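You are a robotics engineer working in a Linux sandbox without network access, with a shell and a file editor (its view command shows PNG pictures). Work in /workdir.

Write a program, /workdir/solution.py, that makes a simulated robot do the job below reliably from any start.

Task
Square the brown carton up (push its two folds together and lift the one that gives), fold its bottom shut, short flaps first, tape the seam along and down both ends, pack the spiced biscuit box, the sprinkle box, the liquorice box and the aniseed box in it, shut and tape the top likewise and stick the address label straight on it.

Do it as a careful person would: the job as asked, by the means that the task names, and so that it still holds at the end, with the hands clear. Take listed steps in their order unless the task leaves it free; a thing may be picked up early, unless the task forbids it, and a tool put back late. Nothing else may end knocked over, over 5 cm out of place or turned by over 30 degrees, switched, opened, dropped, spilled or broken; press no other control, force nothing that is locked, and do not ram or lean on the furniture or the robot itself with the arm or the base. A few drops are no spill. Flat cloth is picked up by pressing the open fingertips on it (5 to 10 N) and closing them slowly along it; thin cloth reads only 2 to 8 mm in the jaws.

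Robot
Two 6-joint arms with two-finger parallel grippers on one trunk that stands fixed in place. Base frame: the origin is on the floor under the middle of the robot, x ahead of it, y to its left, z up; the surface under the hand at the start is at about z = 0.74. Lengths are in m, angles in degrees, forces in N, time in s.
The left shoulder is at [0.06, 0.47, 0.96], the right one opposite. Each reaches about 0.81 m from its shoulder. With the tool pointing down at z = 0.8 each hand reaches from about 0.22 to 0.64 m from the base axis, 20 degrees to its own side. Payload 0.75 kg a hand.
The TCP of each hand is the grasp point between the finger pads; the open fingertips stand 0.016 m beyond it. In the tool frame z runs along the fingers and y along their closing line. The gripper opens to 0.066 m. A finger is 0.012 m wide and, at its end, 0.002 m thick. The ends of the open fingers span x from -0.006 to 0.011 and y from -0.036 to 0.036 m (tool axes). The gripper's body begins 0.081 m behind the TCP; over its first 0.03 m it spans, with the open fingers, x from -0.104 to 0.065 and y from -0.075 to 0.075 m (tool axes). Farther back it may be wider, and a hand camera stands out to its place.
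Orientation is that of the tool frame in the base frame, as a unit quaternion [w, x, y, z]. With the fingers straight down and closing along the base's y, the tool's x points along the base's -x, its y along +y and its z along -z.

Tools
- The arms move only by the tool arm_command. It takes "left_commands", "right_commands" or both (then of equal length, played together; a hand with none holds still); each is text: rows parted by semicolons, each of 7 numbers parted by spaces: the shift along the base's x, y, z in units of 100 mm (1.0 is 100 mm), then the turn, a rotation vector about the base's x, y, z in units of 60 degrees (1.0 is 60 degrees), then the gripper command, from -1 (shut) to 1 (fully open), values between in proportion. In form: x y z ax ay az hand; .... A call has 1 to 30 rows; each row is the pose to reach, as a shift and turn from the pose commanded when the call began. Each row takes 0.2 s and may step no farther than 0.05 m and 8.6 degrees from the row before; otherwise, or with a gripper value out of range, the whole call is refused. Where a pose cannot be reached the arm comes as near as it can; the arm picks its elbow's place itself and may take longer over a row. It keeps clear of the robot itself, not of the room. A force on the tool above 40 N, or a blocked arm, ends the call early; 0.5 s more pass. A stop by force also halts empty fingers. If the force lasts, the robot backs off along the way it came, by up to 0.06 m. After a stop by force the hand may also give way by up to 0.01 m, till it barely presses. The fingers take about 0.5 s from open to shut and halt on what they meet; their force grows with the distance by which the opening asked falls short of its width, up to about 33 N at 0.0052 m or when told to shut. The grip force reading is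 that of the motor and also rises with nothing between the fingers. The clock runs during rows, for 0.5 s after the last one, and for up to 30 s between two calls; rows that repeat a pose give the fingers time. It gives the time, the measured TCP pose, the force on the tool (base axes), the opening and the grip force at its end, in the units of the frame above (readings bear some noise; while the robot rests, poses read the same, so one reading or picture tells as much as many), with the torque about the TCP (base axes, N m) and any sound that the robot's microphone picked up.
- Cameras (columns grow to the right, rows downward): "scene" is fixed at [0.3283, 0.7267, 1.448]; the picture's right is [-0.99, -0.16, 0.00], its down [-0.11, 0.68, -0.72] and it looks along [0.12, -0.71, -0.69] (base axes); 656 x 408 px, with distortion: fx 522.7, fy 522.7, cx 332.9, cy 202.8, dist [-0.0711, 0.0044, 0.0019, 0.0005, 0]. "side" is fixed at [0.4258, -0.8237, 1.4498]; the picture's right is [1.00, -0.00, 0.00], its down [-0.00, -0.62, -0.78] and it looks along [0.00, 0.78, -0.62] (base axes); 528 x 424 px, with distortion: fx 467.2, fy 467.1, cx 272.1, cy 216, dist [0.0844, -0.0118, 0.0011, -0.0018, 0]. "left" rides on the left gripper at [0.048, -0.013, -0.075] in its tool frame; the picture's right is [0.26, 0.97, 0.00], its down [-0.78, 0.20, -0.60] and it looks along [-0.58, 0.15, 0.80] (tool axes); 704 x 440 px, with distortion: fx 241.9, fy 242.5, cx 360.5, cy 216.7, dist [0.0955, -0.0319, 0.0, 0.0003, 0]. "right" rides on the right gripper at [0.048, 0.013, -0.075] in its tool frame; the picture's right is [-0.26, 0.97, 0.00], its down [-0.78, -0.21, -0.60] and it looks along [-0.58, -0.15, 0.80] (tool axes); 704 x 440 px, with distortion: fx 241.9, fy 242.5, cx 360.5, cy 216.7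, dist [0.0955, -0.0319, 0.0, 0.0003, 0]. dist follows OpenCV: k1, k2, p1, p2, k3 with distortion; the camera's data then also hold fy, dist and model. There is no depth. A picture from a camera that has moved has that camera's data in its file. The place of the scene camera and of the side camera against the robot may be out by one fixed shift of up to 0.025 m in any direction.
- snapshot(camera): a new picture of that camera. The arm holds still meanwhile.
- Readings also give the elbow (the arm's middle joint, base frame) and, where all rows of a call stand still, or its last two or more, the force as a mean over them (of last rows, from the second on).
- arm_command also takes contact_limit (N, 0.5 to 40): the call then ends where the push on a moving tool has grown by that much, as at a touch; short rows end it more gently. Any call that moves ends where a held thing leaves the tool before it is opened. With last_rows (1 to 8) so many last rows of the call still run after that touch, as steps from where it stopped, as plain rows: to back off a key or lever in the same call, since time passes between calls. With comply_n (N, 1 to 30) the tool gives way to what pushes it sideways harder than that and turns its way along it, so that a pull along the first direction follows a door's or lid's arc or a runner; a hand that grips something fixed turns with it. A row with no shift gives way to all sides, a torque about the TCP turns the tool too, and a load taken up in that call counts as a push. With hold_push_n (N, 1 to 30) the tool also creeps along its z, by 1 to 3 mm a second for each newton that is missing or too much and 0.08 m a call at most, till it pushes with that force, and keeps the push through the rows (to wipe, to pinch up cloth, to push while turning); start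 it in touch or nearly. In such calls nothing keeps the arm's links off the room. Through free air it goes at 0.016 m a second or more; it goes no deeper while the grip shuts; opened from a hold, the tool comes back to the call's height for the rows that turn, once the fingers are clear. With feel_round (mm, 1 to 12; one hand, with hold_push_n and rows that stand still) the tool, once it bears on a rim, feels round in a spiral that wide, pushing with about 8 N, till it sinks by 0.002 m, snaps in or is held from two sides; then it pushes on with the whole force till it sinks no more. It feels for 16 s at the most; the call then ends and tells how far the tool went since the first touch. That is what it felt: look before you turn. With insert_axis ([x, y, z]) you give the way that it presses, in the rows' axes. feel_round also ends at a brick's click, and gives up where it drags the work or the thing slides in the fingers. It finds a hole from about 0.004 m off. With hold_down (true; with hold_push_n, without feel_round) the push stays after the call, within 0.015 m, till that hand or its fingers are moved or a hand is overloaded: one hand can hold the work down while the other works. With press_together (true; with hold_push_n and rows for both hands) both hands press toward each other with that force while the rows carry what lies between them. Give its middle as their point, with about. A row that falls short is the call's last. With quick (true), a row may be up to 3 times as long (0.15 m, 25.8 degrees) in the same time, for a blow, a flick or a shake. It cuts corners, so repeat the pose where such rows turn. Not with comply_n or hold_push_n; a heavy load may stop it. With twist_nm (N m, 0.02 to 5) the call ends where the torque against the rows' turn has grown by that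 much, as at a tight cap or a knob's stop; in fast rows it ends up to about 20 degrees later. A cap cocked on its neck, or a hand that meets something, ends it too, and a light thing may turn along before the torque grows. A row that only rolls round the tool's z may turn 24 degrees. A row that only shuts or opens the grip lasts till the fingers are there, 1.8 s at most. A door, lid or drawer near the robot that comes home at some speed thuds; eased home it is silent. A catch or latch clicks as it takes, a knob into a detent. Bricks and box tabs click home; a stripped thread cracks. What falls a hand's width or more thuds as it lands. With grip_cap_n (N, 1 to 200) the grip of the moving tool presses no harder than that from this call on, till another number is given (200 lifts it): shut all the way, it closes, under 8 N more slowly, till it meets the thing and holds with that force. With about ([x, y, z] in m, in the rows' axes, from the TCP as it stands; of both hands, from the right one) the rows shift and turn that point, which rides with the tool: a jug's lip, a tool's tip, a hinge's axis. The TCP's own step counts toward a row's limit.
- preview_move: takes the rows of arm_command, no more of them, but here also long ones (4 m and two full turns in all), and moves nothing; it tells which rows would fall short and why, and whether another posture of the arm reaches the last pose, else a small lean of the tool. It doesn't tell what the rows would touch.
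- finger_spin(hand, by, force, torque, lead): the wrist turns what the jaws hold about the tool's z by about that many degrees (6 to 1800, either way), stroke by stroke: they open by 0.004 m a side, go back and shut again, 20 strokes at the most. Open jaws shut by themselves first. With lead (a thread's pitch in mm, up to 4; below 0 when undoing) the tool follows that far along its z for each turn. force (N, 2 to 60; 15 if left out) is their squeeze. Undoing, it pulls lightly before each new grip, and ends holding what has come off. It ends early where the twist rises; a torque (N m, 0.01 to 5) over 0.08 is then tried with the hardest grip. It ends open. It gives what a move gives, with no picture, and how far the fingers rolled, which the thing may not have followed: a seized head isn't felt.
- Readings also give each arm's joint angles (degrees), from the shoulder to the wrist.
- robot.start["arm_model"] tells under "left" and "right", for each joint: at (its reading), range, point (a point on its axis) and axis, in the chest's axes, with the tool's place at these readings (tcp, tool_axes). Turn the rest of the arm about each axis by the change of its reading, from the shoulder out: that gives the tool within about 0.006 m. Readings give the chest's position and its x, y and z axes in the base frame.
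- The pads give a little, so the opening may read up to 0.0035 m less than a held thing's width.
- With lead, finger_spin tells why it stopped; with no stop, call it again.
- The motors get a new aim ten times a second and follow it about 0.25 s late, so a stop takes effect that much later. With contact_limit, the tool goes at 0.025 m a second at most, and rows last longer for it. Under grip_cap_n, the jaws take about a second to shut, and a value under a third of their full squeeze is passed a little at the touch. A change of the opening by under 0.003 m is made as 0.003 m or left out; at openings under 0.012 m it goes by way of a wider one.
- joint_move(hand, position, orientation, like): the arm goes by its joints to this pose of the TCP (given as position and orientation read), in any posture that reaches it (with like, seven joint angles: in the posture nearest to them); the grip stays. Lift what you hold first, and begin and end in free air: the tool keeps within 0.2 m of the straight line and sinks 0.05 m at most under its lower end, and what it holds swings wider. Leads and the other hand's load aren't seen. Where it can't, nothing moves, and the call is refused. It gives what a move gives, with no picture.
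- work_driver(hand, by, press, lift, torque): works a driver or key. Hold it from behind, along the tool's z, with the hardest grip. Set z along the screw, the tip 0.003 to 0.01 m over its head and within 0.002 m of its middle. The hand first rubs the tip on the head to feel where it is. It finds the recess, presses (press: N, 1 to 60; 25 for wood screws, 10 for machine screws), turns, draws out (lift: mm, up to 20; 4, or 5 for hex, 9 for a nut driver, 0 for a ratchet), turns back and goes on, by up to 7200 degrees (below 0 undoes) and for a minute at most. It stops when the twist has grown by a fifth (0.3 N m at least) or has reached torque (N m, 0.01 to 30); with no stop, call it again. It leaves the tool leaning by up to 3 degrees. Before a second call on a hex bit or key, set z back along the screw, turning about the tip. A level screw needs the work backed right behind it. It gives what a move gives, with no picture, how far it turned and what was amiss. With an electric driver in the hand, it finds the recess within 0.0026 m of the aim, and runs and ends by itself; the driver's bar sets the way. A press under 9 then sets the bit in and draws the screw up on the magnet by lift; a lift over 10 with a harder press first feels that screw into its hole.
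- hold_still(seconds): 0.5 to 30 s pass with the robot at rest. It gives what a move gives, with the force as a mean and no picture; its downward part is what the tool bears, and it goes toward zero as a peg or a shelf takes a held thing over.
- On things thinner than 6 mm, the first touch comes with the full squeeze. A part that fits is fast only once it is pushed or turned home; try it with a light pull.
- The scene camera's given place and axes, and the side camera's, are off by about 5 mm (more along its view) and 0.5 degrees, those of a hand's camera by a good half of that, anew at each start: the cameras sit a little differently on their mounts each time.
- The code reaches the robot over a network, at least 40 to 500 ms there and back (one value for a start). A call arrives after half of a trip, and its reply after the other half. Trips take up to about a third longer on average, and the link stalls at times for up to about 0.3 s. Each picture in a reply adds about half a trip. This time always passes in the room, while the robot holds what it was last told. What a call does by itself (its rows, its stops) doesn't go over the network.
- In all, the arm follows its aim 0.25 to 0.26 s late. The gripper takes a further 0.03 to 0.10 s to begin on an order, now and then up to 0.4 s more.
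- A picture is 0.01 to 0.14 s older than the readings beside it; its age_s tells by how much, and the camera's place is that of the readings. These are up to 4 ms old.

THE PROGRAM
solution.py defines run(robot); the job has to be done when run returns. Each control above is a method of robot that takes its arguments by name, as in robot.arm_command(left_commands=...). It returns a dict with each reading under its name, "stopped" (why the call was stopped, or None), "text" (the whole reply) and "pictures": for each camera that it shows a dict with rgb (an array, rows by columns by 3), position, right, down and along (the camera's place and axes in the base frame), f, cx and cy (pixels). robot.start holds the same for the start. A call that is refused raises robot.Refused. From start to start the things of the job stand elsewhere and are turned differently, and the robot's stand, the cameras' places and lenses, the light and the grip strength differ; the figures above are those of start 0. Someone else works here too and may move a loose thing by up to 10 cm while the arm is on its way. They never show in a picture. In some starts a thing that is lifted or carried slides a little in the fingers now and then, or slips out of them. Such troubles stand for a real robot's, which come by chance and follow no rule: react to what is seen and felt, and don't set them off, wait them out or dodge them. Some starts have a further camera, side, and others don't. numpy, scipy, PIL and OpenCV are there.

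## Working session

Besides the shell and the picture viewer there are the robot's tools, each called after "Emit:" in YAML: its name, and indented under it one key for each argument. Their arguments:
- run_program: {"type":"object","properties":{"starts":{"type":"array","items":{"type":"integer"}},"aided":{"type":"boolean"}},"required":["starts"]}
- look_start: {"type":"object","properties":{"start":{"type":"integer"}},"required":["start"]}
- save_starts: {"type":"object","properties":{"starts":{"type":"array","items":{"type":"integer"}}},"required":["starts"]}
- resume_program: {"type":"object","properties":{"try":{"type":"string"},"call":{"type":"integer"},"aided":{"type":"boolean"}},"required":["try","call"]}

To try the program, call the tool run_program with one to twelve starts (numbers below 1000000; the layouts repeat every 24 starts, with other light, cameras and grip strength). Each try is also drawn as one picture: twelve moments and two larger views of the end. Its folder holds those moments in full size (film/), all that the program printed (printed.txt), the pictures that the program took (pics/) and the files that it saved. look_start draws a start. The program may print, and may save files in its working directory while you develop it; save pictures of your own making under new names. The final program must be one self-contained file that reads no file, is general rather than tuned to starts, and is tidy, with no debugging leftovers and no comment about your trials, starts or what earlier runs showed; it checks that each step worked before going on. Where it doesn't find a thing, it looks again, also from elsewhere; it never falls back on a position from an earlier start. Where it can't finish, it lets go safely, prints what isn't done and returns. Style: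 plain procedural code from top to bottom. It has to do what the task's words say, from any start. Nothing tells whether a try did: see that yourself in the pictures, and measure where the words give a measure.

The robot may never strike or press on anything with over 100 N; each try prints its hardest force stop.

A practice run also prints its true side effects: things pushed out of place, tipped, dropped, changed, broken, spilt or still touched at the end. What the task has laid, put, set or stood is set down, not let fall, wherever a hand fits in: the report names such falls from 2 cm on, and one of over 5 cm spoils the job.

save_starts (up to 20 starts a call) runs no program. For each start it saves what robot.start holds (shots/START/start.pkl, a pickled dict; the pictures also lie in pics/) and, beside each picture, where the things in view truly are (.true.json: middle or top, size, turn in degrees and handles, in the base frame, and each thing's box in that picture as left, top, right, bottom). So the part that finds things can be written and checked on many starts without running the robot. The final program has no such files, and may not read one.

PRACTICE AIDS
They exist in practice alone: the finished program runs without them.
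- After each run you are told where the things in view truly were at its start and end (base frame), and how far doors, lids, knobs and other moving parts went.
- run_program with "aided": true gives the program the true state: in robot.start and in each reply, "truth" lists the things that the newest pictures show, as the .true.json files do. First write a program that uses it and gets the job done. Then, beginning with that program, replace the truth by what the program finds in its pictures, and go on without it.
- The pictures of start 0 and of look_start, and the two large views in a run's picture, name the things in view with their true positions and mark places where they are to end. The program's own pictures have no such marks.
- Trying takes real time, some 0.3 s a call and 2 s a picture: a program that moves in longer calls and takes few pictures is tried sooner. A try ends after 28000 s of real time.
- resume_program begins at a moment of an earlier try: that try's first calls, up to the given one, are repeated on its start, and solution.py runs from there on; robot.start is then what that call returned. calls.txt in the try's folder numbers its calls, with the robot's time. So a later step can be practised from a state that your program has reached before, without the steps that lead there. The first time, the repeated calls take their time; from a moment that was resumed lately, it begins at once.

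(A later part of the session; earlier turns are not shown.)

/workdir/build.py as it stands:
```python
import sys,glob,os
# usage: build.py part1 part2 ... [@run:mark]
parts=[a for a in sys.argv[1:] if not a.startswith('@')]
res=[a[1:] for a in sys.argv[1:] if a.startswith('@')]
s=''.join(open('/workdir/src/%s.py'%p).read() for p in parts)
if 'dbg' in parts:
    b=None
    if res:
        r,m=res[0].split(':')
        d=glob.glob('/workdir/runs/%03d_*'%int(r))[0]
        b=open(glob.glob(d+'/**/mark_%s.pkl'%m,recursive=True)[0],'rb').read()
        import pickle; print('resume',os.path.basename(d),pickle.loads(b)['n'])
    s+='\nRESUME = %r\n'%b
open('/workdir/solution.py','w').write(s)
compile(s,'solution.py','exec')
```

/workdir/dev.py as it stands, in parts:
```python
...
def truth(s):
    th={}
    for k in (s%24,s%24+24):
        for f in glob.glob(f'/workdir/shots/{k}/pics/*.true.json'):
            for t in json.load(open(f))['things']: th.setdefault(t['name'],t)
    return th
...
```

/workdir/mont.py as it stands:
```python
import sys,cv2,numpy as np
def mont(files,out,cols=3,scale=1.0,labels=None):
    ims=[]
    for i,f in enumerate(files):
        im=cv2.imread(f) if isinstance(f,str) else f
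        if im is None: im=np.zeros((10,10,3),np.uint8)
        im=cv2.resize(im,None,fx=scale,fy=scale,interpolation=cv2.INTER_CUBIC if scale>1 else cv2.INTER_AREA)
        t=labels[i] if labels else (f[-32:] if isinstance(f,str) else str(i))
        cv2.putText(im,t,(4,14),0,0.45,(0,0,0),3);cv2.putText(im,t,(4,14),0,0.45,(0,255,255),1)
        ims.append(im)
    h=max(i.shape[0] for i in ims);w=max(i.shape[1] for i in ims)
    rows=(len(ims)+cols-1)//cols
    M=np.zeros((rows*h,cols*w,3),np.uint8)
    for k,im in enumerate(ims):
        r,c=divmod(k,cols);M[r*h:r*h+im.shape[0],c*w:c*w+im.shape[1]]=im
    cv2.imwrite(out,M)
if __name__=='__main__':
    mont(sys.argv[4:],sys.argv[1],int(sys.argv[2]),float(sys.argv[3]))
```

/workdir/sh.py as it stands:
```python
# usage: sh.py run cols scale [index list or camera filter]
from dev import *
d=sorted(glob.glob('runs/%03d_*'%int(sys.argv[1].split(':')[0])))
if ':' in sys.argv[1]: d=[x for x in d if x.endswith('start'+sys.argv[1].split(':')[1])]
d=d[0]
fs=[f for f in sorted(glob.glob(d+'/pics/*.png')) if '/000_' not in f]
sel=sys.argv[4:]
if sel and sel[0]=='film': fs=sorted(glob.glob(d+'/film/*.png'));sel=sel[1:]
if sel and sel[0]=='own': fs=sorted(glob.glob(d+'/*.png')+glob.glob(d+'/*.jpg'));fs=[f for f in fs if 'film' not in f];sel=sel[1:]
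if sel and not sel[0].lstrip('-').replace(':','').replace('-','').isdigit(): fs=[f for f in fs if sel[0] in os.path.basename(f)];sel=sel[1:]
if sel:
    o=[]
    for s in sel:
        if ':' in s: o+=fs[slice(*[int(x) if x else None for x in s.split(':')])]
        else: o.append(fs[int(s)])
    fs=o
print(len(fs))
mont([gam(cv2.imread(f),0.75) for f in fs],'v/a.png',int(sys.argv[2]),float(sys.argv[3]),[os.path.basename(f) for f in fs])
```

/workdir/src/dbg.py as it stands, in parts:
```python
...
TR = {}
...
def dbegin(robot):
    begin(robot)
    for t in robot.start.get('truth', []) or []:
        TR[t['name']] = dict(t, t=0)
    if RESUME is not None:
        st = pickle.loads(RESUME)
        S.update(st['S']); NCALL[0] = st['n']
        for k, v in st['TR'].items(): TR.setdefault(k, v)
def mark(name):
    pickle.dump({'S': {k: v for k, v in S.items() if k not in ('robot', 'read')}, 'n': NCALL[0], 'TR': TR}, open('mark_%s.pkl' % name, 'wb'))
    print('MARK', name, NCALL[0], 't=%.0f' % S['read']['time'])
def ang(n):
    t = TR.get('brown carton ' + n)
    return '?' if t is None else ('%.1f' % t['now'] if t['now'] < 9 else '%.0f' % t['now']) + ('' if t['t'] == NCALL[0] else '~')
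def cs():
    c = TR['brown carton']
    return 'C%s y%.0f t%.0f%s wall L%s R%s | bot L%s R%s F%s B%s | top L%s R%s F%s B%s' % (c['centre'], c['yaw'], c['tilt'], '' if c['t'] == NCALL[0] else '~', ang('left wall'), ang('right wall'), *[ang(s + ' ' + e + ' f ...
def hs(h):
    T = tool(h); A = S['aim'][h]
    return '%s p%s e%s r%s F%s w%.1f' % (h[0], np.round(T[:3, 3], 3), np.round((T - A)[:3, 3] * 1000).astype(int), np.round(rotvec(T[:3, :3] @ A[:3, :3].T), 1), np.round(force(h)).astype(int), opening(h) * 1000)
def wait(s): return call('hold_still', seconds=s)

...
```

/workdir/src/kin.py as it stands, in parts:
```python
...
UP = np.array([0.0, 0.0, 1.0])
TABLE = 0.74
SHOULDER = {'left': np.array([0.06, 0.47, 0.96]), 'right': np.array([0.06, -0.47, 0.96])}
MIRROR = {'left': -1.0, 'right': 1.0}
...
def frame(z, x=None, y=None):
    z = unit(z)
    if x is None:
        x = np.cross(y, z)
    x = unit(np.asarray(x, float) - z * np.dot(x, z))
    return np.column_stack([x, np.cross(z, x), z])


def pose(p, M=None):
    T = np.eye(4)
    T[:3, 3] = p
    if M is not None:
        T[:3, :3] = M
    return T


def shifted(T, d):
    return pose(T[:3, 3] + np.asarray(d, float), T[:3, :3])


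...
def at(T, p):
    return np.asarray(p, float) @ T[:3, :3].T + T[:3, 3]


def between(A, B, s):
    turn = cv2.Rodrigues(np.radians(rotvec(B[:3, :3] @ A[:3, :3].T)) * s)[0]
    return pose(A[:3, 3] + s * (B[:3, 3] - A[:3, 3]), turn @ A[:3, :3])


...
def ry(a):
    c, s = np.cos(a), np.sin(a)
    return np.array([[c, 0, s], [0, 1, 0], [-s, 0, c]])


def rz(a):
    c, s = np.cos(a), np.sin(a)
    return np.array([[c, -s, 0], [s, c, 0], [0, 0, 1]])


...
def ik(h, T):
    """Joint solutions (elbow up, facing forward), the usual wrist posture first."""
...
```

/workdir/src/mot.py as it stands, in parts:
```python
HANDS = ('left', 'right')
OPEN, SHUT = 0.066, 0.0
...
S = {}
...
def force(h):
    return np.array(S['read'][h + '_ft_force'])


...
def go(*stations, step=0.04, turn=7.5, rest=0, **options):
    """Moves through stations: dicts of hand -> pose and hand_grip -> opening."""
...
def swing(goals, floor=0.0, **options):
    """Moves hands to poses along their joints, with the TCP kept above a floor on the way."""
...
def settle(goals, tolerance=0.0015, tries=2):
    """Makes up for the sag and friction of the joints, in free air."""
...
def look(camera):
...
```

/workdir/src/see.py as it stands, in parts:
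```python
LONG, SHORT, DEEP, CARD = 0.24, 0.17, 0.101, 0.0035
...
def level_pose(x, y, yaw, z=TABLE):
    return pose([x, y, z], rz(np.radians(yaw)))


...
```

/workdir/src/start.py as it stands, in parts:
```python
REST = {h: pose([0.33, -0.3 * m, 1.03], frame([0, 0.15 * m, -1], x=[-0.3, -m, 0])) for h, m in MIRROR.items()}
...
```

Emit:
resume_program:
  try: "038_start18"
  call: 65
  aided: true

```text
start 18: the program ran to its end; ended at 146 s after 13 calls; force stops 0; side effects: none; picture: runs/046_start18/film.png
truly, at the start (base frame, m): brown carton middle [0.45, 0.035, 0.742], turned -90.0 degrees; spiced biscuit box middle [0.371, 0.256, 0.76], turned 163.0 degrees; brown carton inside top [0.405, 0.035, 0.828], turned -90.0 degrees; sprinkle box middle [0.468, 0.392, 0.76], turned 17.0 degrees; liquorice box middle [0.609, 0.355, 0.755], turned 0.0 degrees; aniseed box middle [0.637, 0.107, 0.756], turned -41.0 degrees; address label middle [0.665, -0.32, 0.815], turned -90.0 degrees; brown carton front bottom flap middle [0.356, 0.035, 0.742], turned to 0.0 degrees (shut 90.0, open 0.0); brown carton back bottom flap middle [0.356, -0.135, 0.752], turned to 0.0 degrees (shut 90.0, open 0.0); brown carton left bottom flap middle [0.36, 0.07, 0.749], turned to 0.0 degrees (shut 90.0, open 0.0); brown carton right bottom flap middle [0.36, -0.17, 0.745], turned to -0.0 degrees (shut 90.0, open 0.0); brown carton back wall middle [0.45, -0.135, 0.752], turned to 178.0 degrees (shut 90.0, open 0.0); brown carton left wall middle [0.45, 0.07, 0.749], turned to 2.0 degrees (shut 90.0, open 0.0); brown carton right wall middle [0.45, -0.17, 0.745], turned to 2.0 degrees (shut 90.0, open 0.0); brown carton left top flap middle [0.54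, 0.07, 0.749], turned to 0.0 degrees (shut 90.0, open 0.0); brown carton front top flap middle [0.544, 0.035, 0.742], turned to 0.0 degrees (shut 90.0, open 0.0)
truly, at the end (base frame, m): brown carton middle [0.346, -0.037, 0.742], turned -93.0 degrees; spiced biscuit box middle [0.371, 0.256, 0.76], turned 163.0 degrees; brown carton inside top [0.301, -0.035, 0.828], turned -93.0 degrees; sprinkle box middle [0.468, 0.392, 0.76], turned 17.0 degrees; liquorice box middle [0.609, 0.355, 0.755], turned 0.0 degrees; aniseed box middle [0.639, 0.107, 0.756], turned -42.0 degrees; address label middle [0.665, -0.32, 0.815], turned -90.0 degrees; brown carton back top flap middle [0.436, -0.112, 0.899], turned to 1.7 degrees (shut 90.0, open 0.0); brown carton back wall middle [0.343, -0.108, 0.9], turned to 114.7 degrees (shut 90.0, open 0.0); brown carton right top flap middle [0.429, -0.198, 0.82], turned to 0.2 degrees (shut 90.0, open 0.0); brown carton left top flap middle [0.439, 0.045, 0.822], turned to 0.0 degrees (shut 90.0, open 0.0); brown carton right wall middle [0.339, -0.194, 0.82], turned to 65.3 degrees (shut 90.0, open 0.0); brown carton left wall middle [0.35, 0.049, 0.822], turned to 65.3 degrees (shut 90.0, open 0.0); brown carton back bottom flap middle [0.249, -0.104, 0.9], turned to 0.1 degrees (shut 90.0, open 0.0); brown carton right bottom flap middle [0.249, -0.19, 0.82], turned to -0.0 degrees (shut 90.0, open 0.0); brown carton left bottom flap middle [0.26, 0.053, 0.822], turned to 0.0 degrees (shut 90.0, open 0.0)
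truly, parts that move: brown carton front bottom flap turns from 90 (shut) to 0 (open) degrees: 0 at the start, 0 to 0.9 on the way, 0.9 at the end; brown carton back bottom flap turns from 90 (shut) to 0 (open) degrees: 0 at the start, 0 to 0.1 on the way, 0.1 at the end; brown carton left bottom flap turns from 90 (shut) to 0 (open) degrees: 0 at the start, 0 to 0 on the way, 0 at the end; brown carton right bottom flap turns from 90 (shut) to 0 (open) degrees: -0 at the start, -0 to -0 on the way, -0 at the end; brown carton back wall turns from 90 (shut) to 0 (open) degrees: 178 at the start, 94.4 to 178 on the way, 114.7 at the end; brown carton left wall turns from 90 (shut) to 0 (open) degrees: 2 at the start, 2 to 85.6 on the way, 65.3 at the end; brown carton right wall turns from 90 (shut) to 0 (open) degrees: 2 at the start, 2 to 85.6 on the way, 65.3 at the end; brown carton left top flap turns from 90 (shut) to 0 (open) degrees: 0 at the start, 0 to 0 on the way, 0 at the end
pinched C[0.359, -0.113, 0.768] y-92 t13 wall L60 R60 | bo l p[ 0.333 -0.002  0.834] e[3 2 0] r[-0.1  0.2  0.4] F[-2  6  2] w0.0 r p[ 0.329 -0.263  0.841] e[ 1 -4 -2] r[-0.3  0.4 -0.5] F[-1 -2  0] w0.0
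hanging C[0.345, -0.037, 0.742] y-94 t0 wall L81 R81 | bot l p[0.312 0.088 0.941] e[ 0  0 -1] r[ 0.2  0.3 -0.3] F[ 3 -4 -2] w0.0 r p[ 0.318 -0.17   0.948] e[-1 -2 -2] r[-0.1  0.2 -0.1] F[-1 -1 -4] w0.0
C[0.345, -0.037, 0.742] y-94 t0 wall L81 [-4.  2.  2.] [-4. -1.  1.]
C[0.345, -0.037, 0.742] y-94 t0 wall L81 [-4.  2.  1.] [-5. -1.  1.]
C[0.345, -0.037, 0.743] y-94 t2 wall L81 [-6.  2.  2.] [-6. -3.  3.]
C[0.347, -0.037, 0.754] y-94 t8 wall L83 [-6.  2.  2.] [-6. -1. 11.]
C[0.346, -0.037, 0.742] y-93 t0 wall L65 R65 | bot L0.0 R-0.0 F0.9~ B0.1 | top L0.0 R0.2 F0.2~ B1.7
[[0.35, 0.049, 0.822], [0.339, -0.194, 0.82], [0.343, -0.108, 0.9]]
MARK stood 78 t=146
```

```bash
cd /workdir && python3 sh.py 44 2 1.0 film 7 8 9 11 && python3 - <<'EOF'
from dev import *
for s in range(24):
    t=truth(s);g=t.get('blue tape gun') or [v for k,v in t.items() if 'gun' in k][0] if any('gun' in k for k in t) else None
    c=t['brown carton'];l=t.get('address label')
    print(s,c['centre'][:2],int(c['yaw']+90),'gun',g and (g['centre'][:2],int(g['yaw'])),'lab',l and (l['centre'][:2],int(l['yaw'])))
EOF
```

```text
4
0 [0.339, -0.108] 2 gun None lab ([0.635, -0.374], -123)
1 [0.443, -0.025] 0 gun ([0.412, -0.384], 1) lab ([0.705, -0.366], -78)
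2 [0.4, -0.065] 0 gun ([0.409, -0.493], -10) lab ([0.615, -0.42], -90)
3 [0.4, -0.06] 2 gun ([0.414, -0.456], 4) lab ([0.663, -0.327], -79)
4 [0.35, 0.015] 24 gun ([0.366, -0.365], -1) lab ([0.588, -0.298], -98)
5 [0.377, -0.022] 8 gun None lab ([0.596, -0.334], -103)
6 [0.322, 0.048] -8 gun None lab ([0.606, -0.348], -110)
7 [0.496, -0.112] -5 gun ([0.541, -0.518], -12) lab ([0.771, -0.378], -94)
8 [0.391, -0.021] -11 gun ([0.358, -0.486], -3) lab ([0.581, -0.33], -74)
9 [0.4, 0.085] 0 gun ([0.409, -0.343], -10) lab ([0.615, -0.27], -90)
10 [0.4, 0.085] 0 gun ([0.409, -0.343], -10) lab ([0.615, -0.27], -90)
11 [0.362, 0.106] 9 gun ([0.444, -0.3], -10) lab ([0.676, -0.27], -86)
12 [0.286, -0.036] 0 gun ([0.35, -0.4], -14) lab ([0.641, -0.363], -111)
13 [0.38, -0.07] 10 gun ([0.378, -0.461], -27) lab ([0.627, -0.367], -111)
14 [0.371, 0.051] -4 gun ([0.407, -0.356], -11) lab ([0.629, -0.337], -78)
15 [0.405, 0.013] 13 gun ([0.396, -0.373], -10) lab ([0.713, -0.361], -97)
16 [0.353, 0.138] 3 gun None lab ([0.683, -0.199], -123)
17 [0.462, -0.078] 1 gun None lab ([0.665, -0.37], -90)
18 [0.45, 0.035] 0 gun None lab ([0.665, -0.32], -90)
19 [0.413, -0.062] 15 gun None lab ([0.725, -0.326], -117)
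20 [0.333, -0.134] 16 gun None lab ([0.648, -0.446], -110)
21 [0.315, 0.009] -9 gun None lab ([0.673, -0.388], -75)
22 [0.4, 0.085] 0 gun ([0.409, -0.343], -10) lab ([0.615, -0.27], -90)
23 [0.365, -0.104] -11 gun ([0.359, -0.493], -10) lab ([0.565, -0.42], -90)
```

View /workdir/v/a.png

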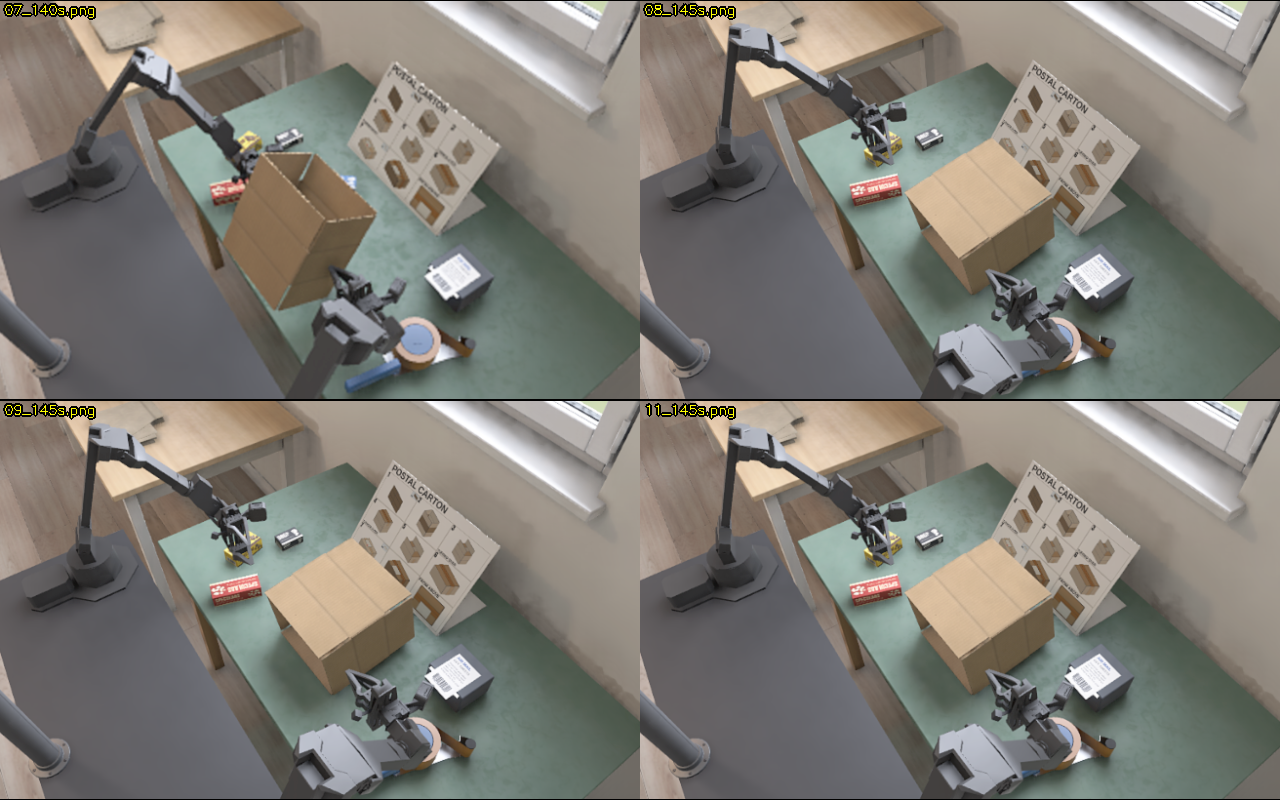

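```bash
cd /workdir && cat > src/stand.py <<'EOF'


def on_flap(T, bend, depth=0.016, back=0.0):
    """The right hand on the upper long flap of the tube T, with that flap bent outward."""
    flap = T @ pose([-DEEP / 2, 0, SHORT / 2 + CARD / 2], ry(np.radians(bend)))
    M = frame(rz(np.radians(25))[:, 0], x=[0, 1, 0])
    return flap @ pose([depth - 0.0868, 0, 0] - M[:, 2] * back, M)


def stand_up(T, E):
    """Takes the lying tube T by a flap and rolls it on to its top flaps at E."""
    low = shifted(on_flap(T, 25), [0, 0, -0.012]) 
    swing({'right': shifted(low, -0.05 * low[:3, 2] + 0.1 * UP)}, floor=1.02)
    go({'right': shifted(low, -0.05 * low[:3, 2]), 'right_grip': OPEN}, {'right': shifted(low, -0.012 * UP), 'step': 0.012}, rest=1)
    print('at', cs()[:60], hs('right'))
    go({'right': low, 'right_grip': 0.03}, {'right': on_flap(T, 25), 'right_grip': SHUT, 'rows': 3}, rest=3)
    print('grip', cs(), hs('right'))
    edge = np.array([0.1372, 0, -SHORT / 2 - CARD])
    start, end = at(T, edge), at(E, [-SHORT / 2 - CARD, 0, 0])
    for a in range(10, 91, 10):
        s = min(a / 60, 1)
        R = between(T, E, s)[:3, :3] @ ry(np.radians(a))
        Q = pose(start + s * (end - start) + 0.015 * np.sin(np.pi * s) * UP - R @ edge, R)
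        go({'right': on_flap(Q, np.interp(a, [0, 60, 90], [25, 20, 0]))}, step=0.02, turn=5)
        print(a, cs()[:48], ang('back bottom flap'), hs('right')[20:])
    A = S['aim']['right']
    go({'right_grip': 0.04, 'rows': 3}, {'right': shifted(A, -0.05 * A[:3, 2])})
EOF
cat > src/e3.py <<'EOF'
def run(robot):
    dbegin(robot)
    c=TR['brown carton']
    T=level_pose(c['centre'][0],c['centre'][1]-0.013,0,TABLE+0.0885)
    swing({'left':REST['left']},floor=0.95)
    stand_up(T,level_pose(0.38,-0.08,0))
    swing({'right':REST['right']},floor=1.05)
    look('scene');print(cs())
    print([TR['brown carton '+n]['centre'] for n in ('left wall','right wall','back wall') if 'brown carton '+n in TR])
    mark('stood')
EOF
python3 build.py kin cam mot see dbg start sq stand e3 @38:square; cat > t.py <<'EOF'
exec(''.join(open('src/%s.py'%p).read() for p in 'kin cam mot see sq stand'.split()))
np.set_printoptions(precision=0,suppress=True,linewidth=200)
T=level_pose(0.366,-0.138,0,0.8285)
for Q,b in ((T,25),(level_pose(0.35,-0.1,0,0.9)@pose([0,0,0],ry(0.8)),20),(level_pose(0.38,-0.08,0,0.877)@pose([0,0,0],ry(np.pi/2)),0)):
    A=on_flap(Q,b);print(A[:3,3]*1000,ik('right',A),1000*np.linalg.norm(A[:3,3]-0.2*A[:3,2]-SHOULDER['right']))
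EOF
python3 t.py
```

```text
resume 038_start18 65
[ 251. -138.  945.] [array([  84.,    1.,  141., -102.,   52., -119.]), array([ 84.,   1., 141.,  78., -52.,  61.])] 256.50097115962024
[ 348. -100. 1061.] [array([ 53.,  -0.,  97.,  -3.,  49., 139.])] 445.3474741109501
[467. -80. 998.] [array([ 37.,  32.,  59.,  21.,  75., 124.]), array([  37.,   32.,   59., -159.,  -75.,  -56.])] 554.0475060550785
```

```bash
cd /workdir && sed -i 's/x=\[0, 1, 0\])/x=[0, -1, 0])/' src/stand.py && python3 build.py kin cam mot see dbg start sq stand e3 @38:square
```

```text
resume 038_start18 65
```

Emit:
resume_program:
  try: "038_start18"
  call: 65
  aided: true

```text
start 18: the program ran to its end; ended at 148 s after 16 calls; force stops 0; side effects: none; picture: runs/047_start18/film.png
truly, at the start (base frame, m): brown carton middle [0.45, 0.035, 0.742], turned -90.0 degrees; spiced biscuit box middle [0.371, 0.256, 0.76], turned 163.0 degrees; brown carton inside top [0.405, 0.035, 0.828], turned -90.0 degrees; sprinkle box middle [0.468, 0.392, 0.76], turned 17.0 degrees; liquorice box middle [0.609, 0.355, 0.755], turned 0.0 degrees; aniseed box middle [0.637, 0.107, 0.756], turned -41.0 degrees; address label middle [0.665, -0.32, 0.815], turned -90.0 degrees; brown carton front bottom flap middle [0.356, 0.035, 0.742], turned to 0.0 degrees (shut 90.0, open 0.0); brown carton back bottom flap middle [0.356, -0.135, 0.752], turned to 0.0 degrees (shut 90.0, open 0.0); brown carton left bottom flap middle [0.36, 0.07, 0.749], turned to 0.0 degrees (shut 90.0, open 0.0); brown carton right bottom flap middle [0.36, -0.17, 0.745], turned to -0.0 degrees (shut 90.0, open 0.0); brown carton back wall middle [0.45, -0.135, 0.752], turned to 178.0 degrees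 (shut 90.0, open 0.0); brown carton left wall middle [0.45, 0.07, 0.749], turned to 2.0 degrees (shut 90.0, open 0.0); brown carton right wall middle [0.45, -0.17, 0.745], turned to 2.0 degrees (shut 90.0, open 0.0); brown carton left top flap middle [0.54, 0.07, 0.749], turned to 0.0 degrees (shut 90.0, open 0.0); brown carton front top flap middle [0.544, 0.035, 0.742], turned to 0.0 degrees (shut 90.0, open 0.0)
truly, at the end (base frame, m): brown carton middle [0.293, -0.062, 0.876], turned -91.0 degrees; spiced biscuit box middle [0.371, 0.256, 0.76], turned 163.0 degrees; brown carton inside top [0.379, -0.063, 0.921], turned -91.0 degrees; sprinkle box middle [0.468, 0.392, 0.76], turned 17.0 degrees; liquorice box middle [0.609, 0.355, 0.755], turned 0.0 degrees; aniseed box middle [0.639, 0.107, 0.756], turned -42.0 degrees; address label middle [0.665, -0.32, 0.815], turned -90.0 degrees; brown carton right bottom flap middle [0.377, -0.196, 0.966], turned to -0.0 degrees (shut 90.0, open 0.0); brown carton right wall middle [0.377, -0.196, 0.876], turned to 82.4 degrees (shut 90.0, open 0.0); brown carton front bottom flap middle [0.293, -0.062, 0.97], turned to -0.0 degrees (shut 90.0, open 0.0); brown carton back bottom flap middle [0.465, -0.086, 0.97], turned to 0.0 degrees (shut 90.0, open 0.0); brown carton left bottom flap middle [0.38, 0.048, 0.966], turned to 0.0 degrees (shut 90.0, open 0.0); brown carton right top flap middle [0.377, -0.196, 0.787], turned to 0.0 degrees (shut 90.0, open 0.0); brown carton back wall middle [0.465, -0.086, 0.876], turned to 97.6 degrees (shut 90.0, open 0.0); brown carton left wall middle [0.38, 0.048, 0.876], turned to 82.4 degrees (shut 90.0, open 0.0); blue tape gun middle [0.459, -0.393, 0.769], turned -10.0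 degrees
truly, parts that move: brown carton front bottom flap turns from 90 (shut) to 0 (open) degrees: 0 at the start, 0 to 0.9 on the way, -0 at the end; brown carton back bottom flap turns from 90 (shut) to 0 (open) degrees: 0 at the start, -14 to 0 on the way, 0 at the end; brown carton left bottom flap turns from 90 (shut) to 0 (open) degrees: 0 at the start, 0 to 0 on the way, 0 at the end; brown carton right bottom flap turns from 90 (shut) to 0 (open) degrees: -0 at the start, -0 to -0 on the way, -0 at the end; brown carton back wall turns from 90 (shut) to 0 (open) degrees: 178 at the start, 94.4 to 178 on the way, 97.6 at the end; brown carton left wall turns from 90 (shut) to 0 (open) degrees: 2 at the start, 2 to 85.6 on the way, 82.4 at the end; brown carton right wall turns from 90 (shut) to 0 (open) degrees: 2 at the start, 2 to 85.6 on the way, 82.4 at the end; brown carton left top flap turns from 90 (shut) to 0 (open) degrees: 0 at the start, 0 to 0 on the way, 0 at the end
at C[0.366, -0.125, 0.742] y-90 t0 wall L86 R86 | bot L0.0 R-0. r p[ 0.251 -0.138  0.922] e[-1  0  1] r[-0.1 -0.1  0.3] F[-1 -4  2] w65.9
grip C[0.356, -0.122, 0.747] y-91 t5 wall L83 R83 | bot L0.0 R-0.0 F0.8 B-14.0 | top L0.0 R-0.0 F0.2~ B0.1 r p[ 0.253 -0.139  0.947] e[ 1 -1  2] r[-0.1 -0.7  0.2] F[-1  0 -4] w3.2
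10 C[0.308, -0.11, 0.781] y-91 t19 wall L83 R83 | b -10.6 .996] e[ 1 -1  3] r[-0.  -0.6  0.1] F[ 0  0 -2] w2.9
20 C[0.261, -0.099, 0.815] y-91 t35 wall L82 R82 |  -5.8 .032] e[ 0 -2  2] r[-0.1 -0.4 -0. ] F[ 0  0 -4] w2.5
30 C[0.224, -0.091, 0.849] y-91 t49 wall L82 R82 |  -2.4 .056] e[-1 -2 -1] r[-0.1 -0.3 -0.3] F[-2 -4 -3] w2.5
40 C[0.209, -0.082, 0.875] y-90 t59 wall L82 R82 |  -2.4 .07 ] e[-2 -1  0] r[-0.1 -0.2  0.2] F[-3 -4 -3] w2.5
50 C[0.2, -0.072, 0.892] y-91 t68 wall L82 R82 | bo -2.4 .071] e[-2 -1  0] r[-0.3 -0.3 -0.1] F[-3 -4 -4] w2.5
60 C[0.193, -0.063, 0.902] y-90 t77 wall L82 R82 |  -2.4 .06 ] e[-1 -2  0] r[-0.4 -0.4 -0.1] F[-4 -4 -4] w2.5
70 C[0.23, -0.062, 0.897] y-91 t80 wall L82 R82 | b -2.4 .047] e[-2 -1  0] r[-0.4 -0.1 -0.2] F[-4 -5 -4] w2.5
80 C[0.266, -0.062, 0.886] y-91 t83 wall L82 R82 |  -2.4 .027] e[-1 -2  1] r[-0.1 -0.2 -0.3] F[-5 -5 -3] w2.5
90 C[0.293, -0.062, 0.878] y-90 t90 wall L82 R82 |  0.0 .   ] e[-2 -2  2] r[-0.   0.  -0.1] F[-8 -5 -3] w2.5
C[0.293, -0.062, 0.876] y-91 t90 wall L82 R82 | bot L0.0 R-0.0 F-0.0 B0.0 | top L0.0~ R0.0 F0.2~ B0.2~
[[0.38, 0.048, 0.876], [0.377, -0.196, 0.876], [0.465, -0.086, 0.876]]
MARK stood 81 t=147
```

```bash
cd /workdir && cat > src/e3.py <<'EOF'
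def flap_tip(h,B,half,a,r=0.06,hinge=0.047):
    t=np.radians(a);m=MIRROR[h];l=np.radians(np.interp(a,[100,160],[20,-5]))
    M=frame([0,m*np.sin(l),-np.cos(l)],x=[0,m,0])
    p=np.array([0,-m*(half-r*np.sin(t)+0.0035*np.cos(t)),hinge+r*np.cos(t)+0.0035*np.sin(t)])
    return B@pose(p-M@[np.interp(a-np.degrees(l)*-1,[85,95],[0.008,-0.003]),0,0.016],M)
def run(robot):
    dbegin(robot)
    E=level_pose(0.379,-0.074,0,TABLE+0.1372)
    swing({h:shifted(flap_tip(h,E,0.12,-25),0.06*UP) for h in HANDS},floor=1.04)
    go({'left_grip':0.05,'right_grip':0.05,**{h:flap_tip(h,E,0.12,-25) for h in HANDS}})
    back=-20
    for top in (45,90,120,150):
        go(*[{h:flap_tip(h,E,0.12,a) for h in HANDS} for a in range(back+5,top+1,10)],step=0.01,rest=2);print(top,cs()[:70],'F',force('left').round(),force('right').round())
        if top==90: look('scene')
        back=max(top-75,-20)
        go(*[{h:flap_tip(h,E,0.12,a) for h in HANDS} for a in range(top,back-1,-10)],step=0.012,rest=2);print('rel',cs()[:70])
    go({h:shifted(S['aim'][h],0.15*UP) for h in HANDS})
    for k in range(3): wait(10);print(cs()[:70])
    look('scene');look('side')
    mark('short')
EOF
python3 build.py kin cam mot see dbg start sq stand e3 @47:stood
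```

```text
resume 047_start18 81
```

Emit:
resume_program:
  try: "047_start18"
  call: 81
  aided: true

```text
start 18: the program ran to its end; ended at 220 s after 17 calls; force stops 0; side effects: none; picture: runs/048_start18/film.png
truly, at the start (base frame, m): brown carton middle [0.45, 0.035, 0.742], turned -90.0 degrees; spiced biscuit box middle [0.371, 0.256, 0.76], turned 163.0 degrees; brown carton inside top [0.405, 0.035, 0.828], turned -90.0 degrees; sprinkle box middle [0.468, 0.392, 0.76], turned 17.0 degrees; liquorice box middle [0.609, 0.355, 0.755], turned 0.0 degrees; aniseed box middle [0.637, 0.107, 0.756], turned -41.0 degrees; address label middle [0.665, -0.32, 0.815], turned -90.0 degrees; brown carton front bottom flap middle [0.356, 0.035, 0.742], turned to 0.0 degrees (shut 90.0, open 0.0); brown carton back bottom flap middle [0.356, -0.135, 0.752], turned to 0.0 degrees (shut 90.0, open 0.0); brown carton left bottom flap middle [0.36, 0.07, 0.749], turned to 0.0 degrees (shut 90.0, open 0.0); brown carton right bottom flap middle [0.36, -0.17, 0.745], turned to -0.0 degrees (shut 90.0, open 0.0); brown carton back wall middle [0.45, -0.135, 0.752], turned to 178.0 degrees (shut 90.0, open 0.0); brown carton left wall middle [0.45, 0.07, 0.749], turned to 2.0 degrees (shut 90.0, open 0.0); brown carton right wall middle [0.45, -0.17, 0.745], turned to 2.0 degrees (shut 90.0, open 0.0); brown carton left top flap middle [0.54, 0.07, 0.749], turned to 0.0 degrees (shut 90.0, open 0.0); brown carton front top flap middle [0.544, 0.035, 0.742], turned to 0.0 degrees (shut 90.0, open 0.0)
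truly, at the end (base frame, m): brown carton middle [0.308, -0.133, 0.876], turned -9.0 degrees; spiced biscuit box middle [0.371, 0.256, 0.76], turned 163.0 degrees; brown carton inside top [0.322, -0.048, 0.921], turned -9.0 degrees; sprinkle box middle [0.468, 0.392, 0.76], turned 17.0 degrees; liquorice box middle [0.609, 0.355, 0.755], turned 0.0 degrees; aniseed box middle [0.639, 0.107, 0.756], turned -42.0 degrees; address label middle [0.665, -0.32, 0.815], turned -90.0 degrees; brown carton back bottom flap middle [0.425, -0.006, 0.97], turned to 0.4 degrees (shut 90.0, open 0.0); brown carton front bottom flap middle [0.308, -0.133, 0.97], turned to 0.1 degrees (shut 90.0, open 0.0); brown carton right bottom flap middle [0.486, -0.09, 0.966], turned to 1.2 degrees (shut 90.0, open 0.0); brown carton left bottom flap middle [0.246, -0.048, 0.966], turned to -1.4 degrees (shut 90.0, open 0.0); brown carton back wall middle [0.425, -0.006, 0.876], turned to 124.0 degrees (shut 90.0, open 0.0); brown carton right wall middle [0.487, -0.091, 0.876], turned to 56.0 degrees (shut 90.0, open 0.0); brown carton left wall middle [0.247, -0.049, 0.876], turned to 56.0 degrees (shut 90.0, open 0.0); brown carton back top flap middle [0.425, -0.006, 0.783], turned to 0.5 degrees (shut 90.0, open 0.0); brown carton right top flap middle [0.487, -0.091, 0.787], turned to -0.1 degrees (shut 90.0, open 0.0)
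truly, parts that move: brown carton front bottom flap turns from 90 (shut) to 0 (open) degrees: 0 at the start, -1.5 to 1.8 on the way, 0.1 at the end; brown carton back bottom flap turns from 90 (shut) to 0 (open) degrees: 0 at the start, -14 to 0.4 on the way, 0.4 at the end; brown carton left bottom flap turns from 90 (shut) to 0 (open) degrees: 0 at the start, -1.4 to 3.9 on the way, -1.4 at the end; brown carton right bottom flap turns from 90 (shut) to 0 (open) degrees: -0 at the start, -0 to 3.7 on the way, 1.2 at the end; brown carton back wall turns from 90 (shut) to 0 (open) degrees: 178 at the start, 94.4 to 178 on the way, 124 at the end; brown carton left wall turns from 90 (shut) to 0 (open) degrees: 2 at the start, 2 to 85.6 on the way, 56 at the end; brown carton right wall turns from 90 (shut) to 0 (open) degrees: 2 at the start, 2 to 85.6 on the way, 56 at the end; brown carton left top flap turns from 90 (shut) to 0 (open) degrees: 0 at the start, 0 to 0 on the way, 0 at the end
45 C[0.285, -0.082, 0.876] y-39 t90 wall L43 R43 | bot L3.9 R3.7 F-1.5 B- F [-6.  8. -1.] [-4. -4. -1.]
rel C[0.286, -0.095, 0.876] y-48 t90 wall L63 R63 | bot L1.5 R1.5 F-1.5 B-
90 C[0.297, -0.086, 0.876] y-20 t90 wall L27 R27 | bot L1.9 R1.9 F-1.3 B- F [-3.  5.  2.] [ 2. -1.  3.]
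rel C[0.303, -0.121, 0.877] y-30 t90 wall L55 R55 | bot L1.4 R1.6 F-1.5 B-
120 C[0.294, -0.111, 0.876] y-6 t90 wall L30 R30 | bot L1.3 R2.6 F-1.0 B-1 F [-5. 10.  6.] [-5. -7. 17.]
rel C[0.297, -0.143, 0.886] y-9 t94 wall L50 R50 | bot L1.3 R1.2 F-1.0 B0.
150 C[0.295, -0.116, 0.876] y-4 t90 wall L31 R31 | bot L-1.4 R1.8 F1.8 B-1 F [-3.  7. 19.] [-3. -3. 25.]
rel C[0.3, -0.123, 0.876] y0 t90 wall L34 R34 | bot L-1.4 R1.4 F-1.1 B-1.3
  TEXT 93 left hand out of reach, approached as far as the arm can: row 4 (row 4: the arm is stretched; short by 0.019 m and 1.0 degrees)
C[0.308, -0.133, 0.876] y-9 t90 wall L56 R56 | bot L-1.4 R1.2 F0.1 B0.
C[0.308, -0.133, 0.876] y-9 t90 wall L56 R56 | bot L-1.4 R1.2 F0.1 B0.
C[0.308, -0.133, 0.876] y-9 t90 wall L56 R56 | bot L-1.4 R1.2 F0.1 B0.
MARK short 98 t=219
```

```bash
cd /workdir && cat > src/e3.py <<'EOF'
def flap_tip(h,B,half,a,x,r=0.068,hinge=0.047):
    t=np.radians(a);m=MIRROR[h];l=np.radians(np.interp(a,[100,160],[20,-5]))
    M=frame([0,m*np.sin(l),-np.cos(l)],x=[0,m,0])
    p=np.array([x,-m*(half-r*np.sin(t)+0.0035*np.cos(t)),hinge+r*np.cos(t)+0.0035*np.sin(t)])
    return B@pose(p-M@[np.interp(a+np.degrees(l),[85,95],[0.008,-0.003]),0,0.016],M)
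def run(robot):
    dbegin(robot)
    E=level_pose(0.380,-0.064,-1,TABLE+0.1372)
    M=frame([0,-0.574,-0.819],x=[0,-1,0])
    H=E@pose([-0.0868,0.08,0.1372-0.014],M)
    h='right'
    X=lambda a:np.interp(a,[45,90],[-0.055,0])
    swing({'left':shifted(H,0.07*UP),h:shifted(flap_tip(h,E,0.12,-25,X(0)),0.06*UP)},floor=1.04)
    go({'left':H,'right_grip':0.0,h:flap_tip(h,E,0.12,-25,X(0))},step=0.015,rest=1);settle({'left':H});go({'left_grip':0,'rows':4})
    print(cs(),hs('left'))
    back=-20
    for top in (15,45,90,120,150):
        go(*[{h:flap_tip(h,E,0.12,a,X(a))} for a in range(back+5,top+1,10)],{h:flap_tip(h,E,0.12,top,X(top))},step=0.01,rest=2);print(top,cs()[:75],'F',force('left').round(),force('right').round())
        if top==90: look('scene')
        back=max(top-80,-20)
        go(*[{h:flap_tip(h,E,0.12,a,X(a))} for a in range(top,back-1,-10)],step=0.012,rest=2);print('rel',cs()[:75])
    go({h:shifted(S['aim'][h],0.1*UP)})
    for k in range(2): wait(10);print(cs()[:75])
    look('scene');look('side')
    mark('short')
EOF
python3 build.py kin cam mot see dbg start sq stand e3 @47:stood
```

```text
resume 047_start18 81
```

Emit:
resume_program:
  try: "047_start18"
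  call: 81
  aided: true

```text
start 18: the program ran to its end; ended at 224 s after 21 calls; force stops 0; side effects: parcel front bottom is still touched; picture: runs/049_start18/film.png
truly, at the start (base frame, m): brown carton middle [0.45, 0.035, 0.742], turned -90.0 degrees; spiced biscuit box middle [0.371, 0.256, 0.76], turned 163.0 degrees; brown carton inside top [0.405, 0.035, 0.828], turned -90.0 degrees; sprinkle box middle [0.468, 0.392, 0.76], turned 17.0 degrees; liquorice box middle [0.609, 0.355, 0.755], turned 0.0 degrees; aniseed box middle [0.637, 0.107, 0.756], turned -41.0 degrees; address label middle [0.665, -0.32, 0.815], turned -90.0 degrees; brown carton front bottom flap middle [0.356, 0.035, 0.742], turned to 0.0 degrees (shut 90.0, open 0.0); brown carton back bottom flap middle [0.356, -0.135, 0.752], turned to 0.0 degrees (shut 90.0, open 0.0); brown carton left bottom flap middle [0.36, 0.07, 0.749], turned to 0.0 degrees (shut 90.0, open 0.0); brown carton right bottom flap middle [0.36, -0.17, 0.745], turned to -0.0 degrees (shut 90.0, open 0.0); brown carton back wall middle [0.45, -0.135, 0.752], turned to 178.0 degrees (shut 90.0, open 0.0); brown carton left wall middle [0.45, 0.07, 0.749], turned to 2.0 degrees (shut 90.0, open 0.0); brown carton right wall middle [0.45, -0.17, 0.745], turned to 2.0 degrees (shut 90.0, open 0.0); brown carton left top flap middle [0.54, 0.07, 0.749], turned to 0.0 degrees (shut 90.0, open 0.0); brown carton front top flap middle [0.544, 0.035, 0.742], turned to 0.0 degrees (shut 90.0, open 0.0)
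truly, at the end (base frame, m): brown carton middle [0.29, -0.063, 0.876], turned -92.0 degrees; spiced biscuit box middle [0.371, 0.256, 0.76], turned 163.0 degrees; brown carton inside top [0.377, -0.066, 0.921], turned -92.0 degrees; sprinkle box middle [0.468, 0.392, 0.76], turned 17.0 degrees; liquorice box middle [0.609, 0.355, 0.755], turned 0.0 degrees; aniseed box middle [0.639, 0.107, 0.756], turned -42.0 degrees; address label middle [0.665, -0.32, 0.815], turned -90.0 degrees; brown carton front bottom flap middle [0.29, -0.063, 0.97], turned to 0.2 degrees (shut 90.0, open 0.0); brown carton left bottom flap middle [0.38, 0.053, 0.966], turned to 0.0 degrees (shut 90.0, open 0.0); brown carton right bottom flap middle [0.376, -0.15, 0.937], turned to 72.1 degrees (shut 90.0, open 0.0); brown carton left wall middle [0.38, 0.053, 0.876], turned to 87.7 degrees (shut 90.0, open 0.0); brown carton back bottom flap middle [0.463, -0.074, 0.97], turned to -0.0 degrees (shut 90.0, open 0.0); brown carton right wall middle [0.374, -0.191, 0.876], turned to 87.7 degrees (shut 90.0, open 0.0); brown carton back wall middle [0.463, -0.074, 0.876], turned to 92.3 degrees (shut 90.0, open 0.0); brown carton front top flap middle [0.291, -0.063, 0.783], turned to 0.8 degrees (shut 90.0, open 0.0); brown carton left top flap middle [0.38, 0.053, 0.787], turned to 0.0 degrees (shut 90.0, open 0.0)
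truly, parts that move: brown carton front bottom flap turns from 90 (shut) to 0 (open) degrees: 0 at the start, -1.5 to 0.3 on the way, 0.2 at the end; brown carton back bottom flap turns from 90 (shut) to 0 (open) degrees: 0 at the start, 0 to 0 on the way, -0 at the end; brown carton left bottom flap turns from 90 (shut) to 0 (open) degrees: 0 at the start, 0 to 0 on the way, 0 at the end; brown carton right bottom flap turns from 90 (shut) to 0 (open) degrees: -0 at the start, -0 to 133.8 on the way, 72.1 at the end; brown carton back wall turns from 90 (shut) to 0 (open) degrees: 178 at the start, 83.4 to 178 on the way, 92.3 at the end; brown carton left wall turns from 90 (shut) to 0 (open) degrees: 2 at the start, 2 to 96.6 on the way, 87.7 at the end; brown carton right wall turns from 90 (shut) to 0 (open) degrees: 2 at the start, 2 to 96.6 on the way, 87.7 at the end; brown carton left top flap turns from 90 (shut) to 0 (open) degrees: 0 at the start, 0 to 0 on the way, 0 at the end
C[0.292, -0.062, 0.876] y-91 t90 wall L82 R82 | bot L0.0 R-0.0 F-0.1 B0.0 | top L0.0 R0.0 F0.8 B0.2~ l p[0.293 0.019 0.997] e[2 2 0] r[0.2 0.2 0.1] F[0 2 1] w2.5
15 C[0.292, -0.062, 0.876] y-91 t90 wall L82 R82 | bot L0.0 R14 F-0.0 B0.0 | t F [0. 2. 2.] [-5. -7. -1.]
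rel C[0.292, -0.062, 0.876] y-91 t90 wall L83 R83 | bot L0.0 R1.3 F0.0 B0.0 | t
45 C[0.294, -0.062, 0.876] y-91 t90 wall L97 R97 | bot L0.0 R31 F-1.5 B-0.0 |  F [-1.  5.  4.] [ -2. -12.   4.]
rel C[0.292, -0.062, 0.876] y-91 t90 wall L96 R96 | bot L0.0 R13 F-0.3 B-0.0 | 
90 C[0.302, -0.059, 0.876] y-88 t90 wall L92 R92 | bot L0.0 R82 F-0.7 B-0.0 |  F [1. 2. 2.] [-6. -5.  6.]
rel C[0.291, -0.062, 0.876] y-91 t90 wall L92 R92 | bot L0.0 R43 F0.3 B-0.0 | t
120 C[0.293, -0.062, 0.876] y-90 t90 wall L88 R88 | bot L0.0 R112 F0.1 B-0.0 |  F [-1. -0.  0.] [-4. -3.  2.]
rel C[0.292, -0.062, 0.876] y-91 t90 wall L89 R89 | bot L0.0 R59 F0.3 B-0.0 | t
150 C[0.291, -0.063, 0.876] y-92 t90 wall L87 R87 | bot L0.0 R134 F-0.0 B-0.0 | F [1. 0. 1.] [-3. -0.  4.]
rel C[0.29, -0.063, 0.876] y-92 t90 wall L88 R88 | bot L0.0 R72 F0.2 B-0.0 | to
C[0.29, -0.063, 0.876] y-92 t90 wall L88 R88 | bot L0.0 R72 F0.2 B-0.0 | to
C[0.29, -0.063, 0.876] y-92 t90 wall L88 R88 | bot L0.0 R72 F0.2 B-0.0 | to
MARK short 102 t=223
```

```bash
cd /workdir && cat > src/flap.py <<'EOF'


RIM, FLAP = DEEP / 2, 0.0868


def on_short_flap(h, E, angle, across):
    """Shut fingertips on the outside of the short flap at a hand's own end of the carton E."""
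    out, a = np.array([0, -MIRROR[h], 0]), np.radians(angle)
    lean = np.interp(angle, [60, 175], [25, -12])
    M = frame(-out * np.sin(np.radians(lean)) - UP * np.cos(np.radians(lean)), x=out)
    r = np.interp(angle, [90, 150], [0.068, 0.06])
    p = [across, 0, RIM - CARD] + out * (LONG / 2 - r * np.sin(a) + CARD * np.cos(a)) + UP * (r * np.cos(a) + CARD * np.sin(a))
    return E @ pose(p - M @ [np.interp(angle + lean, [85, 95], [-0.003, 0.008]), 0, 0.016], M)


def holding_long_flap(h, E):
    out = np.array([0, -MIRROR[h], 0])
    return E @ pose([-SHORT / 2 - CARD / 2, 0, RIM + FLAP - 0.014] + 0.08 * out, frame(-0.574 * out - 0.819 * UP, x=-out))


def on_long_flap(h, E, angle, side, along=0.0):
    """Shut fingertips, leaning along the hinge, on the outside of the long flap on one side of the carton E."""
    out, a = np.array([side, 0, 0]), np.radians(angle)
    own = np.array([0, -MIRROR[h], 0])
    M = frame(-0.64 * own - 0.77 * UP - out * np.interp(angle, [0, 60], [0.4, 0.0]), x=-own)
    r = 0.07
    p = [0, along, RIM] + out * (SHORT / 2 - r * np.sin(a) + CARD * np.cos(a)) + UP * (r * np.cos(a) + CARD * np.sin(a))
    return E @ pose(p - M @ [-0.003, 0, 0.016], M)
EOF
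cat > src/e3.py <<'EOF'
def run(robot):
    dbegin(robot)
    E=level_pose(0.377,-0.069,-1,TABLE+0.1372)
    go({'left_grip':0.05,'rows':3},{'left':shifted(S['aim']['left'],-0.06*S['aim']['left'][:3,2])})
    h='left';H=holding_long_flap('right',E)
    X=lambda a:np.interp(a,[45,90],[-0.055,0])
    swing({h:shifted(on_short_flap(h,E,-25,X(0)),0.08*UP)},floor=1.06)
    swing({'right':shifted(H,-0.06*H[:3,2])},floor=1.04)
    go({'right_grip':0.05,'rows':2},{'right':H,'left_grip':0.0,h:on_short_flap(h,E,-25,X(0))},step=0.015,rest=1);settle({'right':H});go({'right_grip':0,'rows':4})
    print(cs(),hs('right'))
    back=-20
    for top in (90,150,170,185):
        go(*[{h:on_short_flap(h,E,a,X(a))} for a in range(back+5,top+1,10)],{h:on_short_flap(h,E,top,X(top))},step=0.01,rest=2);print(top,cs()[:75],'F',force('left').round(),force('right').round())
        back=top
    go(*[{h:on_short_flap(h,E,a,X(a))} for a in range(top,60,-10)],step=0.012,rest=2);print('rel',cs()[:75])
    go({h:shifted(S['aim'][h],0.1*UP),'right_grip':0.05,'rows':3},{'right':shifted(H,-0.06*H[:3,2])})
    print(cs());mark('short')
    sd={'left':1,'right':-1}
    swing({h:shifted(on_long_flap(h,E,-25,sd[h]),0.07*UP) for h in HANDS},floor=1.05)
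    go({'left_grip':0,'right_grip':0,**{h:on_long_flap(h,E,-25,sd[h]) for h in HANDS}},step=0.02)
    for top in (0,15,30,45,60,75,90):
        go({h:on_long_flap(h,E,top,sd[h]) for h in HANDS},step=0.006,rest=1);print(top,cs()[:75],'F',force('left').round(),force('right').round())
    look('scene');look('side')
EOF
python3 build.py kin cam mot see dbg start sq stand flap e3 @49:short
```

```text
resume 049_start18 102
```

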